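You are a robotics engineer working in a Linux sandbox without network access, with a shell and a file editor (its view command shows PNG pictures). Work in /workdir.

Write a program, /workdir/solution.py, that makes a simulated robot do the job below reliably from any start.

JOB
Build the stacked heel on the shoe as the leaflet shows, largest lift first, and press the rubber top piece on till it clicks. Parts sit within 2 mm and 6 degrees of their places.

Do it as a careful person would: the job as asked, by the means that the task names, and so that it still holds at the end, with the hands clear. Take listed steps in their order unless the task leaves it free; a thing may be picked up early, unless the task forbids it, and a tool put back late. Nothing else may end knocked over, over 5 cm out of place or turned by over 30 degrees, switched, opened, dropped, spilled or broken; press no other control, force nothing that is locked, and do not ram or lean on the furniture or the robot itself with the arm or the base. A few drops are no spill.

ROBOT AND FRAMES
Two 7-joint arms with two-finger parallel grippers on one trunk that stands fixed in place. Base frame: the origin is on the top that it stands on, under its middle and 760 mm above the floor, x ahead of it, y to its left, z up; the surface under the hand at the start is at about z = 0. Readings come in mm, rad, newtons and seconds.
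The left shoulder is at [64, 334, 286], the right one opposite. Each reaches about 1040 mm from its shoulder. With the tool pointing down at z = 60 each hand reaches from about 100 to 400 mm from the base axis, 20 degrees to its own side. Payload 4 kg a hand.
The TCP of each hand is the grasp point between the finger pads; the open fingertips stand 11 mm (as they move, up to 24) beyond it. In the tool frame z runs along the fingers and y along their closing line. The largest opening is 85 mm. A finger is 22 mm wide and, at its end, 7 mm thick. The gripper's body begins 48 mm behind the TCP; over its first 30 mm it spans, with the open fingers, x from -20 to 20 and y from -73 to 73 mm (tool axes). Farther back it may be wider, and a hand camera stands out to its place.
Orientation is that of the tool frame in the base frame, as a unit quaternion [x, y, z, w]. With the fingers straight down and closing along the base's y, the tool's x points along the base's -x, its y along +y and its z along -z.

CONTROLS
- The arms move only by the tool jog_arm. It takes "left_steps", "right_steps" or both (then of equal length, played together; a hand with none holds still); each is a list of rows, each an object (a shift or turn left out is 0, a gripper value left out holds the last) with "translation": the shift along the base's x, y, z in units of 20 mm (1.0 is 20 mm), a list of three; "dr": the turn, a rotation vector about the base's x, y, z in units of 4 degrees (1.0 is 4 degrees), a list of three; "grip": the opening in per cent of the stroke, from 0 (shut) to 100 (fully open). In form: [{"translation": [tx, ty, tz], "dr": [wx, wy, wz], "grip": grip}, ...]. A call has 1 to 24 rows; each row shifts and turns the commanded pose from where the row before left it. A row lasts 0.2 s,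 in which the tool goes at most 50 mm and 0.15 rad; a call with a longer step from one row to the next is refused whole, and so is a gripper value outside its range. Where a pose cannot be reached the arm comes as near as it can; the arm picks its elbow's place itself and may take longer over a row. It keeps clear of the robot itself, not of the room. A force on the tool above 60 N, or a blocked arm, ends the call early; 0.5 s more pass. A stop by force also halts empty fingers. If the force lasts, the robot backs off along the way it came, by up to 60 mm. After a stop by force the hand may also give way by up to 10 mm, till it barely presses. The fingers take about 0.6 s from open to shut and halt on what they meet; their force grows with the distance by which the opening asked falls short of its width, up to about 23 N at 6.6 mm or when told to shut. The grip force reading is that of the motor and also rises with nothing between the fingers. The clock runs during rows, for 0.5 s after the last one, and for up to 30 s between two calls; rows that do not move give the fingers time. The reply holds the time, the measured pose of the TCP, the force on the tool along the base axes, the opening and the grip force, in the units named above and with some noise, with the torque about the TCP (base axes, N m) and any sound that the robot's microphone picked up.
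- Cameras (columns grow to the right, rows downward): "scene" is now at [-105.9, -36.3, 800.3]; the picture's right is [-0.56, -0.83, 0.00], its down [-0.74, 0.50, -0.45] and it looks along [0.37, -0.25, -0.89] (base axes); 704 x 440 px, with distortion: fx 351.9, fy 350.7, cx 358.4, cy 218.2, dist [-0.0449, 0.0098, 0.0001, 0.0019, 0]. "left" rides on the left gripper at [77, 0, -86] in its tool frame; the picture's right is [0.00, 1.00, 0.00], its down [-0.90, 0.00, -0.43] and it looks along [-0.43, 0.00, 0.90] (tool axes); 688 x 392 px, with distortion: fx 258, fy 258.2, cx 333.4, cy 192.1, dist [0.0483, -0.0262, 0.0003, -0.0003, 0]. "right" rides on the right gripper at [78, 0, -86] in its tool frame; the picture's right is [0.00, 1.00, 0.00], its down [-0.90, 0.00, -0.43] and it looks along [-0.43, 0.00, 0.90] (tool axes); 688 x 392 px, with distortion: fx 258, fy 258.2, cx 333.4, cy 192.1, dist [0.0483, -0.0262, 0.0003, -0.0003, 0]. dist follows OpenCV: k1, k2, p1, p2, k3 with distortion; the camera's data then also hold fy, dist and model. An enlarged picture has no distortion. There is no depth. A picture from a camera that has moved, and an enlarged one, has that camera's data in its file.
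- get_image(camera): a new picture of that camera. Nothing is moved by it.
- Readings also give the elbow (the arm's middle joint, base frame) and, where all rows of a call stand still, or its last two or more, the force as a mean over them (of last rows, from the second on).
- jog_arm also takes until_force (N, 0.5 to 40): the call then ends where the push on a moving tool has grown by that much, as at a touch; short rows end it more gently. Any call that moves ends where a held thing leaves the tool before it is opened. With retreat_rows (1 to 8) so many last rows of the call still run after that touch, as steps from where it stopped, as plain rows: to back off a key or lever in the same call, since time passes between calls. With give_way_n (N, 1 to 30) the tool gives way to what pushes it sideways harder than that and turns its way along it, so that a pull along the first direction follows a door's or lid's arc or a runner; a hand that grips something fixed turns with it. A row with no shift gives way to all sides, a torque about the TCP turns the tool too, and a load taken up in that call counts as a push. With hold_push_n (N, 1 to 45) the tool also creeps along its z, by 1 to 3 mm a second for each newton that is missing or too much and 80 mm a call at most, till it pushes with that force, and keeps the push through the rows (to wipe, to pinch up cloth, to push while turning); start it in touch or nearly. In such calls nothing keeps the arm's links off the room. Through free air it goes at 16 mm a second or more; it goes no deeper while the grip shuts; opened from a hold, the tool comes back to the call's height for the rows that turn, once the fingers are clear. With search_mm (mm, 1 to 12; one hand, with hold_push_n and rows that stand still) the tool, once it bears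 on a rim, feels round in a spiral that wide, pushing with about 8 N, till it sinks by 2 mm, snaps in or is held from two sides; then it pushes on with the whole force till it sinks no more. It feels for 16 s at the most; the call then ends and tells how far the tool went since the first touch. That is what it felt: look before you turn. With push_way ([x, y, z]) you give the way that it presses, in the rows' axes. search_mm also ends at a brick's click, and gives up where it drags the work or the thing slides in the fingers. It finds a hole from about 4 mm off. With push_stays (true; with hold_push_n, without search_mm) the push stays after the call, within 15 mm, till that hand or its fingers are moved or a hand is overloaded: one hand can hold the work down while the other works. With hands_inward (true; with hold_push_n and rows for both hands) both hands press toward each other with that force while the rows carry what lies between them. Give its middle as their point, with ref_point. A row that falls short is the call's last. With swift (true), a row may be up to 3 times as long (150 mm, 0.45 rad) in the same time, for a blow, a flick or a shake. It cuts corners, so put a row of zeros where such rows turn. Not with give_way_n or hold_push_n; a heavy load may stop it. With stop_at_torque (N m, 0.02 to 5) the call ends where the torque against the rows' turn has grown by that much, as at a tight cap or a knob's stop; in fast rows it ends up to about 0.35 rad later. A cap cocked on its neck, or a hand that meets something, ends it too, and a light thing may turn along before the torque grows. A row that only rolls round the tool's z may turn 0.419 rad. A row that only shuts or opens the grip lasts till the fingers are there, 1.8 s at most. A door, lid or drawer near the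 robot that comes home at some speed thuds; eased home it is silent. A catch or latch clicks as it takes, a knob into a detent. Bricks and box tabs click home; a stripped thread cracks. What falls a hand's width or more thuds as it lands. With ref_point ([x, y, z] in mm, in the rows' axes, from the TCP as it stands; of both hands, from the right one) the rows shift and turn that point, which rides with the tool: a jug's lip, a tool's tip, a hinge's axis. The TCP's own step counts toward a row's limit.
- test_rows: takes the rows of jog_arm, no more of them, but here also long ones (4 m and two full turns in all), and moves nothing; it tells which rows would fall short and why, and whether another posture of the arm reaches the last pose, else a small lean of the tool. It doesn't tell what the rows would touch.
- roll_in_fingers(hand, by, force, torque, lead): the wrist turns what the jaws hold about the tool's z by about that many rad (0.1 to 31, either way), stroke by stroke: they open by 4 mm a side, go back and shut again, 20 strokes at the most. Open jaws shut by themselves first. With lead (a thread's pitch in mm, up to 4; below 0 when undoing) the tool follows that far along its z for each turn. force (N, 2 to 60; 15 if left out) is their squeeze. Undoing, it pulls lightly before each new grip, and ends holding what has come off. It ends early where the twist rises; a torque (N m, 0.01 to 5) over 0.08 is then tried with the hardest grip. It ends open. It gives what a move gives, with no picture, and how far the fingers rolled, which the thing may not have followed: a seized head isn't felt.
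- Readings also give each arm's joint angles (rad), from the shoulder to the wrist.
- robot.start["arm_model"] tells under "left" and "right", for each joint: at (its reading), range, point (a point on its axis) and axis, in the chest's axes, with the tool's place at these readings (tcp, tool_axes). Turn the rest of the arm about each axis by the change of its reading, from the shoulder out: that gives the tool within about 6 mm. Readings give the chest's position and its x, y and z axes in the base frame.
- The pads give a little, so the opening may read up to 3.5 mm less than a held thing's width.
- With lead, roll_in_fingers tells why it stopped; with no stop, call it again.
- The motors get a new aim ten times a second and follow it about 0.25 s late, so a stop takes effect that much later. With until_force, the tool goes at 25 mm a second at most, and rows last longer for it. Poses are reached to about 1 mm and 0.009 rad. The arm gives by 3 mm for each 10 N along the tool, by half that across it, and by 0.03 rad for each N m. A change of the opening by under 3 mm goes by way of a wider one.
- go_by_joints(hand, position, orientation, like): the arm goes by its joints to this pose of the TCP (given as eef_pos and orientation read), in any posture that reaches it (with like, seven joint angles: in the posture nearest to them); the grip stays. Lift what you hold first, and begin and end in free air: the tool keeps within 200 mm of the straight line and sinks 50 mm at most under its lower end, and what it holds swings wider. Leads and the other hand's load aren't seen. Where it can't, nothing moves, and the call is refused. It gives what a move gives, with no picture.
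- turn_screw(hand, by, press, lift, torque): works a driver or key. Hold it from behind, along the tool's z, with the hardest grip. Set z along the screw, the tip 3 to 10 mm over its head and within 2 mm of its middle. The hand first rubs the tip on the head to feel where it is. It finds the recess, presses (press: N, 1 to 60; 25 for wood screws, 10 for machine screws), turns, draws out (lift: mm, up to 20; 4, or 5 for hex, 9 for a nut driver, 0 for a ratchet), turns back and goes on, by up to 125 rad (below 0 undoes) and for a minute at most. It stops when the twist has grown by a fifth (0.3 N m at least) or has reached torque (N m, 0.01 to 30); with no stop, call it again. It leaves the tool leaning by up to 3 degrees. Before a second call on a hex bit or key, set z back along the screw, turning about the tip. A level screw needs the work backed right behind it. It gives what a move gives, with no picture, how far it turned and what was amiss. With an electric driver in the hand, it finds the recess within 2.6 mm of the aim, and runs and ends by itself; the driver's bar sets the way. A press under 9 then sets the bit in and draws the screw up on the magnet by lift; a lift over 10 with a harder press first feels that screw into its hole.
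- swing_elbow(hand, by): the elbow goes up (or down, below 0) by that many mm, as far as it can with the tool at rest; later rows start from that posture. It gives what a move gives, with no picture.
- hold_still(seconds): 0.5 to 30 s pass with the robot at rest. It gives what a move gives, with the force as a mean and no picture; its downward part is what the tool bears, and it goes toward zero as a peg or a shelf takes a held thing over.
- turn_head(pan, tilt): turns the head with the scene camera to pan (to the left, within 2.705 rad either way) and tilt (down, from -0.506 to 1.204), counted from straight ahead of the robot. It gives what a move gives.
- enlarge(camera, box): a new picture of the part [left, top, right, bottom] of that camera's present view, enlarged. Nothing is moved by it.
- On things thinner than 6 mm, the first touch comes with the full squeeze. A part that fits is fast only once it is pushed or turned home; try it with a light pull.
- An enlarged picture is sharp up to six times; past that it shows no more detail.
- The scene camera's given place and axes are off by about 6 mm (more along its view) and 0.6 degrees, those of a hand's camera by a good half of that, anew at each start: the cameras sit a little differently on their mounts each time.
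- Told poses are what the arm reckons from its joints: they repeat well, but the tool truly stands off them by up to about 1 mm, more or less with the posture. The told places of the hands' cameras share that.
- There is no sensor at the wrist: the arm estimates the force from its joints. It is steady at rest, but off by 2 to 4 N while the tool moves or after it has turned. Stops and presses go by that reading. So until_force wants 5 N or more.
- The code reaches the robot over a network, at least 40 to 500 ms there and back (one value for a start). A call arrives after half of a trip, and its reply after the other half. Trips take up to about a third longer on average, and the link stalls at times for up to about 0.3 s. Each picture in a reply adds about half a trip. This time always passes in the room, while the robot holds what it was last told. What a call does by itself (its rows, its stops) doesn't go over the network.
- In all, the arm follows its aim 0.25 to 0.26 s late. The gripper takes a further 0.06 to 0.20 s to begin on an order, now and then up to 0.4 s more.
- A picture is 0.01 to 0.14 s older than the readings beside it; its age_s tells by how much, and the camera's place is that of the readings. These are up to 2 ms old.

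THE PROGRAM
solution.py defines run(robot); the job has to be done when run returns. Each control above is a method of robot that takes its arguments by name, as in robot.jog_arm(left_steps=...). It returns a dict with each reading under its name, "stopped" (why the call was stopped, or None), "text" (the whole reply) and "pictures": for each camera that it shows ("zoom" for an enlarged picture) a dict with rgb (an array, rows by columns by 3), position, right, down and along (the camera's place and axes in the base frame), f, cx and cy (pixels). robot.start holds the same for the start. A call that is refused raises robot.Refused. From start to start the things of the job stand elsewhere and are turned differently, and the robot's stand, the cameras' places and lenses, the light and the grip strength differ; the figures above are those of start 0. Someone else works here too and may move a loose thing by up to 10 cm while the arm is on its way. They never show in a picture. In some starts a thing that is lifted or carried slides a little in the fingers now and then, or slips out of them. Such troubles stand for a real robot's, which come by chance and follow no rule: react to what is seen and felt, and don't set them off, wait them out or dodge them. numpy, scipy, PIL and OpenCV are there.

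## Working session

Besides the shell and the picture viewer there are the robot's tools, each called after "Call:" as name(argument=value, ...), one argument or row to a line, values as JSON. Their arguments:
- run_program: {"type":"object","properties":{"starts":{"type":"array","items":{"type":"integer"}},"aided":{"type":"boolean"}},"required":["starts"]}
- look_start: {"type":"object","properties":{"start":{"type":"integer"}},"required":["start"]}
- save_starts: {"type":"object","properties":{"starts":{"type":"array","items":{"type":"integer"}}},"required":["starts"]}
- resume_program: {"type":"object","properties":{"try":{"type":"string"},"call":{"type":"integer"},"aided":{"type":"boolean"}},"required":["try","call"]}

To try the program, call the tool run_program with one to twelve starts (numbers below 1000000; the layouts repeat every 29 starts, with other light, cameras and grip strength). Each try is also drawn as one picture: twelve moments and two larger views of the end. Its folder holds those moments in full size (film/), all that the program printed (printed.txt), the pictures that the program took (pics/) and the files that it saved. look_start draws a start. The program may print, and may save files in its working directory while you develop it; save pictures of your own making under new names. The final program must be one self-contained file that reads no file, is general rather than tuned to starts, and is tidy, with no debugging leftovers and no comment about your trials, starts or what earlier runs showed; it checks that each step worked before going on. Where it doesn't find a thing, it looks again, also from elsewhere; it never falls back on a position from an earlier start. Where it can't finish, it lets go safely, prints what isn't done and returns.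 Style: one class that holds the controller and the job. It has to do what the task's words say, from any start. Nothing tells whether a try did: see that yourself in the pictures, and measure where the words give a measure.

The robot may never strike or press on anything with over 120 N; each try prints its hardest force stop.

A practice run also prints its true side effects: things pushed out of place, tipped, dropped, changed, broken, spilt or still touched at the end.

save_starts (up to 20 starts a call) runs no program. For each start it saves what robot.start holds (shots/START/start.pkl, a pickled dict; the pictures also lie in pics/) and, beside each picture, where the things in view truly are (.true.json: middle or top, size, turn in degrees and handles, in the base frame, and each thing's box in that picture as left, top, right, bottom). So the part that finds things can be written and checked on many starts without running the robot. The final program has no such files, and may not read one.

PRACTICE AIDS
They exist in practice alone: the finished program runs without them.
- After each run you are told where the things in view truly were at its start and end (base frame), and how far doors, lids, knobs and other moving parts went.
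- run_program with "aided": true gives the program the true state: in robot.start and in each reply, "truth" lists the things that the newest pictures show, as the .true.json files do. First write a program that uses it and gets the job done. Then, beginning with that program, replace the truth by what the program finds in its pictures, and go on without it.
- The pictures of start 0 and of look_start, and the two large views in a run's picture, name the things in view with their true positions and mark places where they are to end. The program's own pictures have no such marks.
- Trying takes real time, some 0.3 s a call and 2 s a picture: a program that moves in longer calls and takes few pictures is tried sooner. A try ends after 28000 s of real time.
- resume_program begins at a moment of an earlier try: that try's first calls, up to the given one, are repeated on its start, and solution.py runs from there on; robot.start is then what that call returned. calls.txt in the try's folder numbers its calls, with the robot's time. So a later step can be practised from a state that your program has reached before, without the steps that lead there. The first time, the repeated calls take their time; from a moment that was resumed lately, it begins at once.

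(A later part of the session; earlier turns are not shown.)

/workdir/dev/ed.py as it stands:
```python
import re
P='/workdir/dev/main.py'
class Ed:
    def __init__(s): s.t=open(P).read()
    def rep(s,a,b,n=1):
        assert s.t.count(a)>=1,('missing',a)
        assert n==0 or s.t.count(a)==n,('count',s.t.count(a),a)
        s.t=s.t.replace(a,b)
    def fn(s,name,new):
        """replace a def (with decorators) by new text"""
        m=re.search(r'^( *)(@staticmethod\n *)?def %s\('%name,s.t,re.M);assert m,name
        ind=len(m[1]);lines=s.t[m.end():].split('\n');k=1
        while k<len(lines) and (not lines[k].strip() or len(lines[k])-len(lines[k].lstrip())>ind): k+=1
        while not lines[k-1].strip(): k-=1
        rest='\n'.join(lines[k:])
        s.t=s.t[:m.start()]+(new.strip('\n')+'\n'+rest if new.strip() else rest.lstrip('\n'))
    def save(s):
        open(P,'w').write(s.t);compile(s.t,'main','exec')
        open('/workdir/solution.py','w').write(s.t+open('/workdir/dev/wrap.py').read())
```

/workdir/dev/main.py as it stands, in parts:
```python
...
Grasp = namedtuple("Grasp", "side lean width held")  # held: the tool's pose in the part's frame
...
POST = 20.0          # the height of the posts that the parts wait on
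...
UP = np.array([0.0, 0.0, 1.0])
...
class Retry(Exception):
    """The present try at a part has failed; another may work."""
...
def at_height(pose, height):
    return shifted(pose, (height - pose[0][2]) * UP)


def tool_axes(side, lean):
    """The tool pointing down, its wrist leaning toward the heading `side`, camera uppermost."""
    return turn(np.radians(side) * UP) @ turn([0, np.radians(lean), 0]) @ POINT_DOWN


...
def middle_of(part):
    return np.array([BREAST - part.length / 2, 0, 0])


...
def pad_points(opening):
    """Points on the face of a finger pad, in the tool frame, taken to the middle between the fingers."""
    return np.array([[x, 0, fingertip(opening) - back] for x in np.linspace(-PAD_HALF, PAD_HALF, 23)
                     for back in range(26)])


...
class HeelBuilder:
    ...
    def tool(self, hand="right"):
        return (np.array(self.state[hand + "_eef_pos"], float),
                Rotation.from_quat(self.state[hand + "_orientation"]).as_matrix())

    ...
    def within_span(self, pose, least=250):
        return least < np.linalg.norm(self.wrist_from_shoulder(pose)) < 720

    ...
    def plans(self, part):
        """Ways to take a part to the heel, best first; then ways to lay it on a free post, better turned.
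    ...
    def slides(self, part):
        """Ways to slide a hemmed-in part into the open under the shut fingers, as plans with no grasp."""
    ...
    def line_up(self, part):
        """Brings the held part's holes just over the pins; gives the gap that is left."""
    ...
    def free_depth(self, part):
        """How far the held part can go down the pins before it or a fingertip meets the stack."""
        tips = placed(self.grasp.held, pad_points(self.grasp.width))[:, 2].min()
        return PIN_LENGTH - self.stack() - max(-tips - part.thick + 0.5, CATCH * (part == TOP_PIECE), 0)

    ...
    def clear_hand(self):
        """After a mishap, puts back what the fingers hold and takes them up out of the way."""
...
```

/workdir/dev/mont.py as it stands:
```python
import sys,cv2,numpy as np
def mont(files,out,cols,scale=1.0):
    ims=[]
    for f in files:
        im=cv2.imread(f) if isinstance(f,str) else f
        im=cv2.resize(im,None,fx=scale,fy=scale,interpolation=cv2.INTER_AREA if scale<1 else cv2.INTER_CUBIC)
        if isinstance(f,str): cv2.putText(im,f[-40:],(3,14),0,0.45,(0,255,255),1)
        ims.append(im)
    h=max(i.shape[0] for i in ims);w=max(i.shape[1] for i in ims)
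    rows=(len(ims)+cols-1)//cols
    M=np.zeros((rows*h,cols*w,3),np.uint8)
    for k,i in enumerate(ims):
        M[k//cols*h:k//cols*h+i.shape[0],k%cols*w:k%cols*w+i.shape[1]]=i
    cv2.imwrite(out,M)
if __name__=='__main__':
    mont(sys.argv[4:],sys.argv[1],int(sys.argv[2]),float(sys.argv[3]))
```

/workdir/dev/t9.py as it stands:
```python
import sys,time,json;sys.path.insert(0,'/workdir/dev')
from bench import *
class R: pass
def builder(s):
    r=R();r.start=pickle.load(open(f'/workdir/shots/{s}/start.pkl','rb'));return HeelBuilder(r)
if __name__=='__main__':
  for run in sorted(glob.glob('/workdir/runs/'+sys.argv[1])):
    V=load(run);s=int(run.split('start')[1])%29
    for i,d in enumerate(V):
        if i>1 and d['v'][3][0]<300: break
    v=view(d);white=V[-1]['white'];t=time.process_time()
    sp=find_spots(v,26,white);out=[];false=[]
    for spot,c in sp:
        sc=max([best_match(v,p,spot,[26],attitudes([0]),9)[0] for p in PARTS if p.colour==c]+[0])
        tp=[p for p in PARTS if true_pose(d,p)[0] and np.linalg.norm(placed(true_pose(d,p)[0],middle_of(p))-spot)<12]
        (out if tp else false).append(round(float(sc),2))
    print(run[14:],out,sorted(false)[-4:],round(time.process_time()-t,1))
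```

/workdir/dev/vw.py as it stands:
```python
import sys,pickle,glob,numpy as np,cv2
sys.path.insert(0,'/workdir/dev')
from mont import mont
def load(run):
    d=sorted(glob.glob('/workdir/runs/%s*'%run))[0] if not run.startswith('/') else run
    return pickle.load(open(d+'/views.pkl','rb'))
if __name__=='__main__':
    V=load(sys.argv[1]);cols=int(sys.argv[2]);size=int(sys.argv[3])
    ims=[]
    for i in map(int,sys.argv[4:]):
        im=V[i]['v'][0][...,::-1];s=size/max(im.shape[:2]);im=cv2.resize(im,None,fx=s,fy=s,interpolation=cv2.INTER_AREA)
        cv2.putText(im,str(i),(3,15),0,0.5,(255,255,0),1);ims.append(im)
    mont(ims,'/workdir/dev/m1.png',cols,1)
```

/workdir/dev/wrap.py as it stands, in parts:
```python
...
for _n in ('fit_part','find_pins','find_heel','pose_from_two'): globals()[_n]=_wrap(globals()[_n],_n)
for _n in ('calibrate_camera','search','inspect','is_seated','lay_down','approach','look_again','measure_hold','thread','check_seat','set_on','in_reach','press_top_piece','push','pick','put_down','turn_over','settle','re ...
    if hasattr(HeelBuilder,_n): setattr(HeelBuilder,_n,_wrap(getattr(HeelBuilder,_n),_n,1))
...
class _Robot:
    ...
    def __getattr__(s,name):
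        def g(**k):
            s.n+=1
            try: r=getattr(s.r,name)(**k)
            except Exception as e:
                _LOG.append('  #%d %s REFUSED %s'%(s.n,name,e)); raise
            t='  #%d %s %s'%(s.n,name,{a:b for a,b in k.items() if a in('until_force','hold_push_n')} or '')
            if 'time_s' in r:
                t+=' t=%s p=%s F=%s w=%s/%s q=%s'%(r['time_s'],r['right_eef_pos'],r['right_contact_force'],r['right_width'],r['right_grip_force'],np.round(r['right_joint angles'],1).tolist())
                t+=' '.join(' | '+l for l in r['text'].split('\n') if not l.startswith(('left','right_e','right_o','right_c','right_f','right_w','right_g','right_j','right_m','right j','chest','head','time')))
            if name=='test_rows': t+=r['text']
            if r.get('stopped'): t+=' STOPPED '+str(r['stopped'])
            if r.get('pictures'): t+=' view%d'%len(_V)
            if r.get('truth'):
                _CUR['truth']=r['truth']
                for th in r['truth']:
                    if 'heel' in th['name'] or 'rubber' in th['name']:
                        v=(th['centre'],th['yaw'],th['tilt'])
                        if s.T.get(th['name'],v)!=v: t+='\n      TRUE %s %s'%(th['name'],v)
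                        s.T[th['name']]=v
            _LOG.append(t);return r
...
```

Call:
run_program(
  starts=[2,10,12,13,15,23],
  aided=true,
)

```text
start 2: the program ran to its end; ended at 878 s after 476 calls; force stops 0; side effects: none; picture: runs/013_start2/film.png
truly, at the start (base frame, mm): large brown heel lift middle [217.0, -149.0, 23.0], turned -119.0 degrees; large beige heel lift middle [138.0, -616.0, 23.0], turned -70.0 degrees; large red heel lift middle [262.0, -71.0, 23.0], turned -119.0 degrees; small brown heel lift middle [78.0, -446.0, 23.0], turned -70.0 degrees; small beige heel lift middle [177.0, -230.0, 23.0], turned -119.0 degrees; small red heel lift middle [110.0, -530.0, 23.0], turned -70.0 degrees; rubber top piece middle [391.0, -489.0, 24.0], turned -80.0 degrees; leaflet middle [461.0, -130.0, 133.0], turned -81.0 degrees; lift board middle [108.0, -531.0, 10.0], turned -70.0 degrees; lift board middle [219.0, -151.0, 10.0], turned -119.0 degrees
truly, at the end (base frame, mm): large brown heel lift middle [170.0, -380.0, 81.0], turned 90.0 degrees; large beige heel lift middle [171.0, -380.0, 87.0], turned 88.0 degrees; large red heel lift middle [172.0, -380.0, 93.0], turned -92.0 degrees; small brown heel lift middle [173.0, -380.0, 99.0], turned 88.0 degrees; small beige heel lift middle [174.0, -380.0, 105.0], turned -91.0 degrees; small red heel lift middle [175.0, -380.0, 111.0], turned 90.0 degrees; rubber top piece middle [176.0, -380.0, 118.0], turned -89.0 degrees; lift board middle [108.0, -531.0, 10.0], turned -70.0 degrees; lift board middle [219.0, -151.0, 10.0], turned -119.0 degrees; top piece block middle [388.0, -492.0, 10.0], turned -80.0 degrees; felt pad middle [265.0, 335.0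, 24.0], turned -90.0 degrees; tension disc middle [265.0, 405.0, 24.0], turned -90.0 degrees; thumb nut middle [230.0, 250.0, 8.0], turned -90.0 degrees; leaflet middle [469.0, 580.0, 133.0], turned -90.0 degrees; leaflet middle [461.0, -130.0, 133.0], turned -81.0 degrees; peg board middle [230.0, 370.0, 14.0], turned -90.0 degrees
Trying again with the large brown lift: injected drop.
Trying again with the large beige lift: injected drop.
Trying again with the large red lift: injected drop.
Trying again with the small brown lift: injected drop.
Trying again with the small beige lift: injected drop.
Trying again with the small red lift: injected drop.
Trying again with the small red lift: it slipped out of the fingers.
Trying again with the rubber top piece: injected drop.
Trying again with the rubber top piece: the fingers met something beside it.
The heel is built.

start 10: the program ran to its end; ended at 172 s after 66 calls; force stops 0; side effects: none; picture: runs/013_start10/film.png
truly, at the start (base frame, mm): large brown heel lift middle [178.0, -176.0, 23.0], turned -99.0 degrees; large beige heel lift middle [110.0, -631.0, 23.0], turned -93.0 degrees; large red heel lift middle [194.0, -87.0, 23.0], turned -99.0 degrees; small brown heel lift middle [121.0, -451.0, 23.0], turned -93.0 degrees; small beige heel lift middle [168.0, -266.0, 23.0], turned -99.0 degrees; small red heel lift middle [118.0, -541.0, 23.0], turned -93.0 degrees; rubber top piece middle [258.0, -603.0, 24.0], turned -113.0 degrees; leaflet middle [486.0, -110.0, 133.0], turned -79.0 degrees; lift board middle [116.0, -541.0, 10.0], turned -93.0 degrees; top piece block middle [257.0, -603.0, 10.0], turned -113.0 degrees
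truly, at the end (base frame, mm): large brown heel lift middle [219.0, -307.0, 28.0], turned 169.0 degrees; large beige heel lift middle [110.0, -631.0, 23.0], turned -93.0 degrees; large red heel lift middle [194.0, -87.0, 23.0], turned -99.0 degrees; small brown heel lift middle [121.0, -451.0, 23.0], turned -93.0 degrees; small beige heel lift middle [160.0, -256.0, 23.0], turned -119.0 degrees; small red heel lift middle [118.0, -541.0, 23.0], turned -93.0 degrees; rubber top piece middle [258.0, -603.0, 24.0], turned -113.0 degrees; lift board middle [181.0, -176.0, 10.0], turned -99.0 degrees; leaflet middle [486.0, -110.0, 133.0], turned -79.0 degrees; felt pad middle [315.0, 335.0, 24.0], turned -90.0 degrees; tension disc middle [315.0, 405.0, 24.0], turned -90.0 degrees; tension spring middle [245.0, 335.0, 33.0], turned -90.0 degrees; thumb nut middle [280.0, 250.0, 8.0], turned -90.0 degrees; peg board middle [280.0, 370.0, 14.0], turned -90.0 degrees; tension disc middle [245.0, 405.0, 24.0], turned -90.0 degrees; leaflet middle [519.0, 580.0, 133.0], turned -90.0 degrees
Trying again with the large brown lift: injected drop.
Not done: large brown lift, large beige lift, large red lift, small brown lift, small beige lift, small red lift, rubber top piece (the large brown lift is not to be seen).

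start 12: the program ran to its end; ended at 799 s after 544 calls; force stops 0; side effects: none; picture: runs/013_start12/film.png
truly, at the start (base frame, mm): large brown heel lift middle [234.0, -67.0, 23.0], turned -61.0 degrees; large beige heel lift middle [179.0, -584.0, 23.0], turned -92.0 degrees; large red heel lift middle [192.0, 13.0, 23.0], turned -61.0 degrees; small brown heel lift middle [188.0, -404.0, 23.0], turned -92.0 degrees; small beige heel lift middle [281.0, -144.0, 23.0], turned -61.0 degrees; small red heel lift middle [187.0, -494.0, 23.0], turned -92.0 degrees; rubber top piece middle [395.0, -415.0, 24.0], turned -116.0 degrees; leaflet middle [496.0, -22.0, 133.0], turned -87.0 degrees; lift board middle [185.0, -494.0, 10.0], turned -92.0 degrees
truly, at the end (base frame, mm): large brown heel lift middle [170.0, -280.0, 81.0], turned 90.0 degrees; large beige heel lift middle [171.0, -280.0, 87.0], turned -90.0 degrees; large red heel lift middle [172.0, -280.0, 93.0], turned -91.0 degrees; small brown heel lift middle [173.0, -280.0, 99.0], turned -91.0 degrees; small beige heel lift middle [174.0, -280.0, 105.0], turned -90.0 degrees; small red heel lift middle [192.0, -457.0, 11.0], turned -82.0 degrees; rubber top piece middle [395.0, -415.0, 24.0], turned -116.0 degrees; lift board middle [184.0, -494.0, 10.0], turned -92.0 degrees; top piece block middle [394.0, -414.0, 10.0], turned -116.0 degrees; felt pad middle [265.0, 435.0, 24.0], turned -90.0 degrees; thumb nut middle [230.0, 350.0, 8.0], turned -90.0 degrees; leaflet middle [496.0, -22.0, 133.0], turned -87.0 degrees
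Trying again with the large brown lift: injected drop.
Trying again with the large beige lift: injected drop.
Trying again with the large red lift: injected drop.
Trying again with the small brown lift: injected drop.
Trying again with the small brown lift: it is not seen on the pins.
Trying again with the small beige lift: injected drop.
Trying again with the small red lift: injected drop.
Trying again with the small red lift: the fingers met something beside it.
Trying again with the small red lift: the fingers met something beside it.
Trying again with the small red lift: the fingers met something beside it.
Trying again with the small red lift: the fingers met something beside it.
Trying again with the small red lift: the fingers met something beside it.
Trying again with the small red lift: the fingers met something beside it.
Trying again with the small red lift: the fingers met something beside it.
Not done: small red lift, rubber top piece (the small red lift could not be set on).

start 13: the program ran to its end; ended at 809 s after 452 calls; force stops 0; side effects: none; picture: runs/013_start13/film.png
truly, at the start (base frame, mm): large brown heel lift middle [180.0, -84.0, 23.0], turned -109.0 degrees; large beige heel lift middle [187.0, -625.0, 23.0], turned -94.0 degrees; large red heel lift middle [211.0, 1.0, 23.0], turned -109.0 degrees; small brown heel lift middle [201.0, -445.0, 23.0], turned -94.0 degrees; small beige heel lift middle [154.0, -170.0, 23.0], turned -109.0 degrees; small red heel lift middle [196.0, -535.0, 23.0], turned -94.0 degrees; rubber top piece middle [345.0, -547.0, 24.0], turned -75.0 degrees; leaflet middle [519.0, -165.0, 133.0], turned -89.0 degrees; lift board middle [194.0, -535.0, 10.0], turned -94.0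 degrees
truly, at the end (base frame, mm): large brown heel lift middle [170.0, -330.0, 81.0], turned 90.0 degrees; large beige heel lift middle [171.0, -330.0, 87.0], turned -89.0 degrees; large red heel lift middle [172.0, -330.0, 93.0], turned -89.0 degrees; small brown heel lift middle [173.0, -330.0, 99.0], turned -89.0 degrees; small beige heel lift middle [174.0, -330.0, 105.0], turned -90.0 degrees; small red heel lift middle [175.0, -330.0, 111.0], turned -91.0 degrees; rubber top piece middle [176.0, -330.0, 118.0], turned -91.0 degrees; lift board middle [194.0, -535.0, 10.0], turned -94.0 degrees; lift board middle [182.0, -85.0, 10.0], turned -109.0 degrees; top piece block middle [344.0, -548.0, 10.0], turned -75.0 degrees; leaflet middle [519.0, -165.0, 133.0], turned -89.0 degrees; felt pad middle [265.0, 385.0, 24.0], turned -90.0 degrees; thumb nut middle [230.0, 300.0, 8.0], turned -90.0 degrees; tension disc middle [265.0, 455.0, 24.0], turned -90.0 degrees; tension spring middle [195.0, 385.0, 33.0], turned -90.0 degrees
Trying again with the large brown lift: injected drop.
Trying again with the large beige lift: injected drop.
Trying again with the large red lift: injected drop.
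Trying again with the small brown lift: injected drop.
Trying again with the small beige lift: injected drop.
Trying again with the small red lift: injected drop.
Trying again with the rubber top piece: injected drop.
The heel is built.

start 15: the program ran to its end; ended at 456 s after 241 calls; force stops 0; side effects: none; picture: runs/013_start15/film.png
truly, at the start (base frame, mm): large brown heel lift middle [257.0, -12.0, 23.0], turned -94.0 degrees; large beige heel lift middle [202.0, -590.0, 23.0], turned -89.0 degrees; large red heel lift middle [265.0, 78.0, 23.0], turned -94.0 degrees; small brown heel lift middle [200.0, -410.0, 23.0], turned -89.0 degrees; small beige heel lift middle [254.0, -102.0, 23.0], turned -94.0 degrees; small red heel lift middle [204.0, -500.0, 23.0], turned -89.0 degrees; rubber top piece middle [400.0, -399.0, 24.0], turned -95.0 degrees; leaflet middle [440.0, 27.0, 133.0], turned -89.0 degrees; top piece block middle [399.0, -399.0, 10.0], turned -95.0 degrees; lift board middle [260.0, -12.0, 10.0], turned -94.0 degrees; lift board middle [202.0, -500.0, 10.0], turned -89.0 degrees
truly, at the end (base frame, mm): large brown heel lift middle [170.0, -280.0, 81.0], turned -90.0 degrees; large beige heel lift middle [78.0, -418.0, 3.0], turned 108.0 degrees; large red heel lift middle [265.0, 78.0, 23.0], turned -94.0 degrees; small brown heel lift middle [200.0, -410.0, 23.0], turned -89.0 degrees; small beige heel lift middle [254.0, -102.0, 23.0], turned -94.0 degrees; small red heel lift middle [204.0, -500.0, 23.0], turned -89.0 degrees; rubber top piece middle [400.0, -399.0, 24.0], turned -95.0 degrees; lift board middle [202.0, -500.0, 10.0], turned -89.0 degrees; leaflet middle [440.0, 27.0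, 133.0], turned -89.0 degrees; felt pad middle [265.0, 435.0, 24.0], turned -90.0 degrees; top piece block middle [399.0, -399.0, 10.0], turned -95.0 degrees; thumb nut middle [230.0, 350.0, 8.0], turned -90.0 degrees
Trying again with the large brown lift: injected drop.
Trying again with the large beige lift: injected drop.
Not done: large beige lift, large red lift, small brown lift, small beige lift, small red lift, rubber top piece (the large beige lift is not to be seen).

start 23: the program ran to its end; ended at 605 s after 220 calls; force stops 1, the hardest at 60 N; side effects: none; picture: runs/013_start23/film.png
truly, at the start (base frame, mm): large brown heel lift middle [205.0, -149.0, 23.0], turned -90.0 degrees; large beige heel lift middle [230.0, -668.0, 23.0], turned -84.0 degrees; large red heel lift middle [207.0, -59.0, 23.0], turned -90.0 degrees; small brown heel lift middle [214.0, -489.0, 23.0], turned -84.0 degrees; small beige heel lift middle [210.0, -239.0, 23.0], turned -90.0 degrees; small red heel lift middle [225.0, -579.0, 23.0], turned -84.0 degrees; rubber top piece middle [445.0, -582.0, 24.0], turned -81.0 degrees; leaflet middle [407.0, -27.0, 133.0], turned -91.0 degrees; top piece block middle [444.0, -582.0, 10.0], turned -81.0 degrees; lift board middle [223.0, -579.0, 10.0], turned -84.0 degrees
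truly, at the end (base frame, mm): large brown heel lift middle [322.0, -319.0, 8.0], turned 24.0 degrees; large beige heel lift middle [230.0, -668.0, 23.0], turned -84.0 degrees; large red heel lift middle [207.0, -59.0, 23.0], turned -90.0 degrees; small brown heel lift middle [214.0, -489.0, 23.0], turned -84.0 degrees; small beige heel lift middle [210.0, -239.0, 23.0], turned -90.0 degrees; small red heel lift middle [225.0, -579.0, 23.0], turned -84.0 degrees; rubber top piece middle [445.0, -582.0, 24.0], turned -81.0 degrees; leaflet middle [407.0, -27.0, 133.0], turned -91.0 degrees; lift board middle [208.0, -149.0, 10.0], turned -90.0 degrees; felt pad middle [315.0, 335.0, 24.0], turned -90.0 degrees; tension disc middle [315.0, 405.0, 24.0], turned -90.0 degrees; tension spring middle [245.0, 335.0, 33.0], turned -90.0 degrees; thumb nut middle [280.0, 250.0, 8.0], turned -90.0 degrees; peg board middle [280.0, 370.0, 14.0], turned -90.0 degrees; tension disc middle [245.0, 405.0, 24.0], turned -90.0 degrees; leaflet middle [519.0, 580.0, 133.0], turned -90.0 degrees
Trying again with the large brown lift: injected drop.
Trying again with the large brown lift: the fingers did not close on it.
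Trying again with the large brown lift: the fingers did not close on it.
Trying again with the large brown lift: the fingers did not close on it.
Trying again with the large brown lift: the fingers did not close on it.
Trying again with the large brown lift: the fingers did not close on it.
Trying again with the large brown lift: the fingers did not close on it.
Not done: large brown lift, large beige lift, large red lift, small brown lift, small beige lift, small red lift, rubber top piece (no grasp reaches the large brown lift).
```

```bash
cd /workdir && dev/lg 013_start12 "^INJECT small red" 200 170 | grep -E "^approach|^pose_from|until_force|TRUE|^look_again" | head -24; echo; dev/lg 013_start23 "^INJECT" 300 170 | grep -E "^approach|^pose_from|until_force|TRUE|STOPPED|stopped" | head -44; echo;  dev/lg 013_start12 "^INJECT small brown" 120 220 | grep -B8 -A3 "^is_seated"|head -30
```

```text
      TRUE small red heel lift ([193.0, -457.0, 11.0], -82.0, 0)
pose_from_two((view98, view99), small red lift, [193.41, -455.19, 17.49]) -> (<[192.1, -455.7, 12.0] [0.8, -0.1, 8.1]>, 0.77)
pose_from_two((view102, view103), small red lift, [192.57, -454.54, 12.66]) -> (<[192.2, -456.0, 15.1] [-2.8, 0.8, 8.0]>, 0.85)
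approach(small red lift) -> ((0, 55)[18.46, 0.0, 16.89], None)
look_again(small red lift, 55) -> None
look_again(small red lift, 45) -> None
  #383 jog_arm {'until_force': 8} t=610.6 p=[210.6, -453.6, 35.5] F=[1.1, -1.2, 1.5] w=56.4/0.5 | stopped in row 9 (right hand): the force on the tool changed by as much 
pose_from_two((view108, view109), small red lift, [190.34, -455.82, 6.41]) -> (<[192.1, -455.5, 13.0] [1.0, -1.0, 8.1]>, 0.86)
approach(small red lift) -> ((0, 30)[12.06, 0.0, 17.95], None)
look_again(small red lift, 55) -> None
look_again(small red lift, 45) -> None
  #407 jog_arm {'until_force': 8} t=637.9 p=[204.5, -456.3, 38.5] F=[1.6, 0.8, 1.6] w=56.4/0.1 | stopped in row 9 (right hand): the force on the tool changed by as much a
pose_from_two((view114, view115), small red lift, [190.77, -455.16, 7.51]) -> (<[191.9, -455.7, 13.3] [-0.3, 0.6, 8.5]>, 0.76)
pose_from_two((view119, view120), small red lift, [191.15, -456.48, 18.6]) -> (<[191.8, -455.8, 15.7] [-2.9, 0.5, 8.0]>, 0.82)
approach(small red lift) -> ((0, 50)[17.06, 0.0, 17.87], None)
look_again(small red lift, 55) -> None
look_again(small red lift, 45) -> None
  #445 jog_arm {'until_force': 8} t=681.0 p=[210.1, -453.8, 36.1] F=[0.6, -1.2, 0.0] w=56.4/0.2 | stopped in row 9 (right hand): the force on the tool changed by as much 
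pose_from_two((view125, view126), small red lift, [189.82, -455.81, 6.61]) -> (<[192.0, -455.8, 15.0] [-3.1, 0.4, 8.1]>, 0.84)
approach(small red lift) -> ((0, 55)[18.46, 0.0, 16.89], None)
look_again(small red lift, 55) -> None
look_again(small red lift, 45) -> None
  #469 jog_arm {'until_force': 8} t=708.7 p=[210.7, -452.5, 35.8] F=[2.0, 0.5, 1.8] w=56.4/0.4 | stopped in row 8 (right hand): the force on the tool changed by as much a
pose_from_two((view131, view132), small red lift, [190.75, -454.75, 8.17]) -> (<[191.6, -455.8, 13.9] [-2.7, 0.9, 8.2]>, 0.80)

      TRUE large brown heel lift ([238.0, -305.0, 7.0], 36.0, 172)
pose_from_two((view17, view18), large brown lift, [237.48, -302.72, 7.75]) -> (<[239.9, -307.3, 8.0] [-1.9, -8.0, -54.0]>, 0.89)
approach(large brown lift) -> ((135, 25)[-1.68, 4.46, 15.3], <[210.9, -148.2, 26.0] [0.0, 0.0, -0.2]>)
  #60 jog_arm {'until_force': 8} t=165.5 p=[241.5, -301.9, 25.5] F=[0.8, 1.2, -0.5] w=80.0/0.0
      TRUE large brown heel lift ([247.0, -308.0, 10.0], 32.0, 165)
      TRUE large brown heel lift ([250.0, -309.0, 7.0], 33.0, 172)
pose_from_two((view23, view24), large brown lift, [249.55, -307.46, 10.62]) -> (<[252.2, -311.3, 8.3] [-2.5, -7.9, -56.7]>, 0.96)
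approach(large brown lift) -> ((135, 20)[-1.41, 4.18, 14.99], <[210.9, -148.2, 26.0] [0.0, 0.0, -0.2]>)
  #88 jog_arm {'until_force': 8} t=243.4 p=[253.9, -306.7, 25.0] F=[-1.2, 0.3, 0.0] w=80.3/0.2
      TRUE large brown heel lift ([258.0, -310.0, 11.0], 32.0, 164)
      TRUE large brown heel lift ([262.0, -310.0, 7.0], 31.0, 171)
pose_from_two((view29, view30), large brown lift, [261.37, -309.06, 6.0]) -> (<[264.0, -313.2, 9.7] [-0.2, -8.5, -58.5]>, 0.89)
approach(large brown lift) -> ((135, 20)[-1.41, 4.18, 14.99], <[210.9, -148.2, 26.0] [0.0, 0.0, -0.2]>)
  #116 jog_arm {'until_force': 8} t=320.7 p=[265.8, -308.9, 25.9] F=[1.9, 0.1, 0.7] w=80.0/0.1
      TRUE large brown heel lift ([271.0, -312.0, 9.0], 32.0, 167)
      TRUE large brown heel lift ([275.0, -311.0, 7.0], 33.0, 171)
pose_from_two((view35, view36), large brown lift, [273.98, -309.42, 7.23]) -> (<[276.9, -313.4, 9.5] [-3.1, -8.0, -56.7]>, 0.97)
approach(large brown lift) -> ((135, 15)[-1.57, 4.34, 14.52], <[210.9, -148.2, 26.0] [0.0, 0.0, -0.2]>)
  #144 jog_arm {'until_force': 8} t=397.1 p=[279.6, -308.7, 25.3] F=[0.1, -1.4, -0.1] w=80.0/0.0
  #145 jog_arm  t=399.5 p=[274.3, -304.6, 38.0] F=[-1.9, 1.2, 8.5] w=29.4/16.0 | stops so far: 1, the hardest at 60 N  | stopped in row 1 (right hand): the force on the t
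      TRUE large brown heel lift ([287.0, -312.0, 13.0], 33.0, 158)
      TRUE large brown heel lift ([289.0, -312.0, 7.0], 31.0, 171)
pose_from_two((view41, view42), large brown lift, [288.07, -310.55, 6.79]) -> (<[290.5, -314.7, 9.6] [-2.8, -8.3, -58.7]>, 0.97)
approach(large brown lift) -> ((135, 10)[-2.07, 4.85, 13.91], <[210.9, -148.2, 26.0] [0.0, 0.0, -0.2]>)
  #172 jog_arm {'until_force': 8} t=474.7 p=[293.0, -309.6, 23.6] F=[-0.4, 0.2, 1.0] w=80.3/0.1 | stops so far: 1, the hardest at 60 N
      TRUE large brown heel lift ([297.0, -312.0, 14.0], 28.0, 157)
      TRUE large brown heel lift ([301.0, -311.0, 7.0], 26.0, 171)
pose_from_two((view47, view48), large brown lift, [299.36, -310.01, 8.64]) -> (<[301.9, -314.5, 9.4] [-2.2, -8.7, -63.1]>, 0.98)
approach(large brown lift) -> ((135, 10)[-2.07, 4.85, 13.91], <[210.9, -148.2, 26.0] [0.0, 0.0, -0.2]>)
  #200 jog_arm {'until_force': 8} t=551.2 p=[304.6, -308.6, 24.7] F=[-0.7, 0.8, 1.1] w=80.3/0.1 | stops so far: 1, the hardest at 60 N
      TRUE large brown heel lift ([307.0, -314.0, 9.0], 26.0, 167)
      TRUE large brown heel lift ([322.0, -319.0, 8.0], 24.0, 169)
pose_from_two((view53, view54), large brown lift, [321.37, -318.7, 6.49]) -> (<[322.8, -322.9, 9.9] [-2.4, -9.7, -65.5]>, 0.93)
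approach raised Trouble('no grasp reaches the large brown lift')

measure_hold(small brown lift) -> <[0.4, 0.3, 3.9] [0.1, -1.7, 0.1]>
  #232 jog_arm {'until_force': 12} t=392.3 p=[192.7, -279.4, 141.3] F=[0.6, -1.1, 1.7] w=49.2/43.8 | stopped in row 3 (right hand): the force on the tool changed by as much as was asked; the commanded pose now lies on th
thread(small brown lift) -> None
  #233 jog_arm  t=393.8 p=[192.7, -279.4, 141.2] F=[0.3, -1.4, -0.1] w=61.9/0.1
      TRUE small brown heel lift ([175.0, -279.0, 122.0], -90.0, 0)
  #234 jog_arm  t=394.6 p=[191.8, -280.0, 164.8] F=[-1.0, -0.3, -0.9] w=61.9/0.1
  #235 jog_arm  t=395.7 p=[192.0, -280.0, 164.6] F=[-1.1, -0.3, -0.6] w=84.8/0.1
fit_part((view65), small brown lift, <[175.0, -279.8, 101.8] [0.0, 0.0, -0.1]>, (8, 8, 0.02, 0.02, 0.02, 5), 4) -> (<[174.9, -282.1, 101.8] [-0.0, -0.0, 0.1]>, 0.57)
is_seated(small brown lift) -> False
  #237 jog_arm  t=397.4 p=[192.3, -279.2, 334.7] F=[-0.2, -0.6, -1.7] w=84.8/0.0
  #238 jog_arm  t=398.2 p=[192.4, -279.3, 334.4] F=[-0.1, -0.4, -1.0] w=84.8/0.0
  #239 go_by_joints  t=400.4 p=[269.9, -230.0, 334.9] F=[-1.4, -0.1, 1.1] w=84.8/0.1
```

```bash
cd /workdir/dev && python - <<'EOF'
from vw import *
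ims=[]
for r,ix in (('013_start12',(-3,-1)),('013_start23',(15,16,18)),('013_start10',(13,14)),('013_start15',(29,))):
    V=load(r)
    for i in ix:
        im=V[i]['v'][0][...,::-1];s=420/max(im.shape[:2]);ims.append(cv2.resize(im,None,fx=s,fy=s,interpolation=cv2.INTER_AREA))
mont(ims,'m1.png',4,1)
EOF
```

```text
(no output)
```

View /workdir/dev/m1.png

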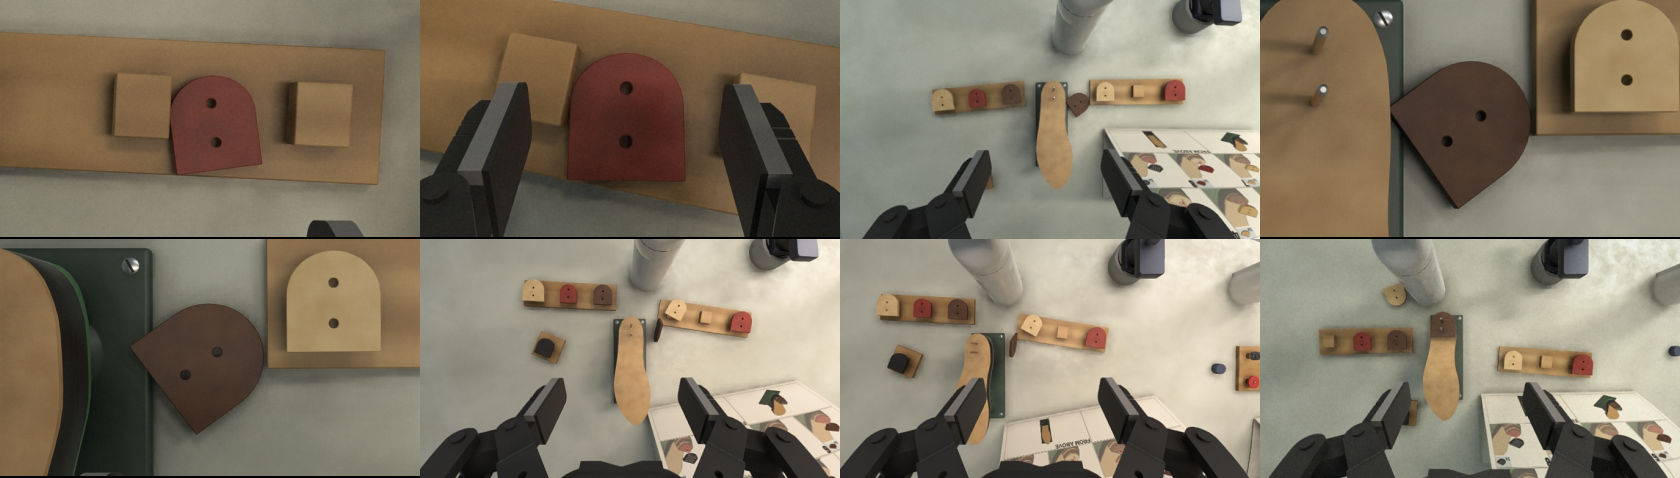

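```bash
cd /workdir/dev && cat > e.py <<'EOF'
from ed import Ed
e=Ed()
e.fn('make_grasp','''
def make_grasp(part, side, lean, depth):
    """A grasp across the part, or along it if the side is 90, with the pads that deep under its top."""
    width, axes = (part.length if side % 180 else part.width), tool_axes(side, lean)
    pad = pad_points(width) @ axes.T
    height = -depth - pad[:, 2].min()
    touching = np.abs(pad[:, 2] + height + part.thick / 2) < part.thick / 2
    middle = middle_of(part) if side % 180 else np.array([8.0, 0, 0])
    return Grasp(side, lean, width, at_height((middle - pad[touching].mean(0), axes), height))
''')
e.rep("product(range(-135, 181, 45), range(0, 56, 5))","product((0, -90, 90, 180), range(0, 56, 5))")
e.rep("if tips > -6 and body > 3:","if tips > -3.5 and body > 3:")
e.rep("cost += 1.2 * (side % 180 > 0) + 2 * (side % 90 > 0) + 0.4 * self.failed.count((side, lean))","cost += 1.2 * (side % 180 > 0) + 2 * self.failed.count(side)")
e.rep("if self.within_span(put) and (goal or grasp.side % 90 == 0):","if self.within_span(put):")
e.rep("(foot, [-12, -12, -100], [15, 12, POST])","(foot, [-15, -15, -100], [17, 15, POST])")
e.rep("        self.failed.append(grasp[:2])\n","        self.failed.append(grasp.side)\n")
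e.rep('''            raise Retry("the fingers did not close on it")
''','''            raise Retry("the fingers did not close on it")
        self.failed = []
''')
e.rep("# the sides and leans of the grasps that have failed on it","# the sides of the grasps that have failed where it lies")
e.rep('''        self.failed = []
        for _ in range(8):''','''        for _ in range(10):''')
e.rep('''        for grasp, goal, poses, joints in chain(self.plans(part), self.slides(part)):''','''        ways = [self.plans(part), self.slides(part)]
        for grasp, goal, poses, joints in chain(*(ways if len(self.failed) < 2 else ways[::-1])):''')
e.rep('''        self.aim = self.tool()
        self.clear_hand()''','''        self.aim, self.failed = self.tool(), []
        self.clear_hand()''')
e.rep('''        for _ in range(4):
            gap = self.line_up(part)''','''        for _ in range(6):
            gap = self.line_up(part)''')
e.rep("if np.linalg.norm(place[:2]) < (1.8 if free else 1.1) and place[2] < part.thick + free - 1:","if np.linalg.norm(place[:2]) < (1.8 if free else 1.1) and part.thick - place[2] > entry - 3:")
e.rep('''            above, depth = self.aim, self.free_depth(part)
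            if depth < 2:''','''            above, entry = self.aim, min(self.free_depth(part) + 0.5, 7)
            if entry < 2.5:''')
e.rep("-(gap + min(depth + 0.5, 7)) * UP","-(gap + entry) * UP")
e.save()
EOF
python e.py; sed -i "s/if 'heel' in th\['name'\] or 'rubber' in th\['name'\]:/if 'heel' in th['name'] or 'rubber' in th['name'] or (th['name']=='leaflet' and th['centre'][1]<300):/; s/'turn_over','settle','rescue'/'turn_over','slide'/" wrap.py; cat main.py wrap.py > ../solution.py; python t10.py 2 9 22 | cut -c1-150
```

```text
2 [ 175. -380.] 0/25 0/25 0/25 -90/45 0/30 0/35 0/25 7.3
9 [ 175. -330.] 0/25 0/25 0/25 -90/50 0/25 0/25 0/25 8.0
22 [ 225. -430.] 0/25 0/25 0/25 0/20 90/45R 0/25 0/25 8.6
```

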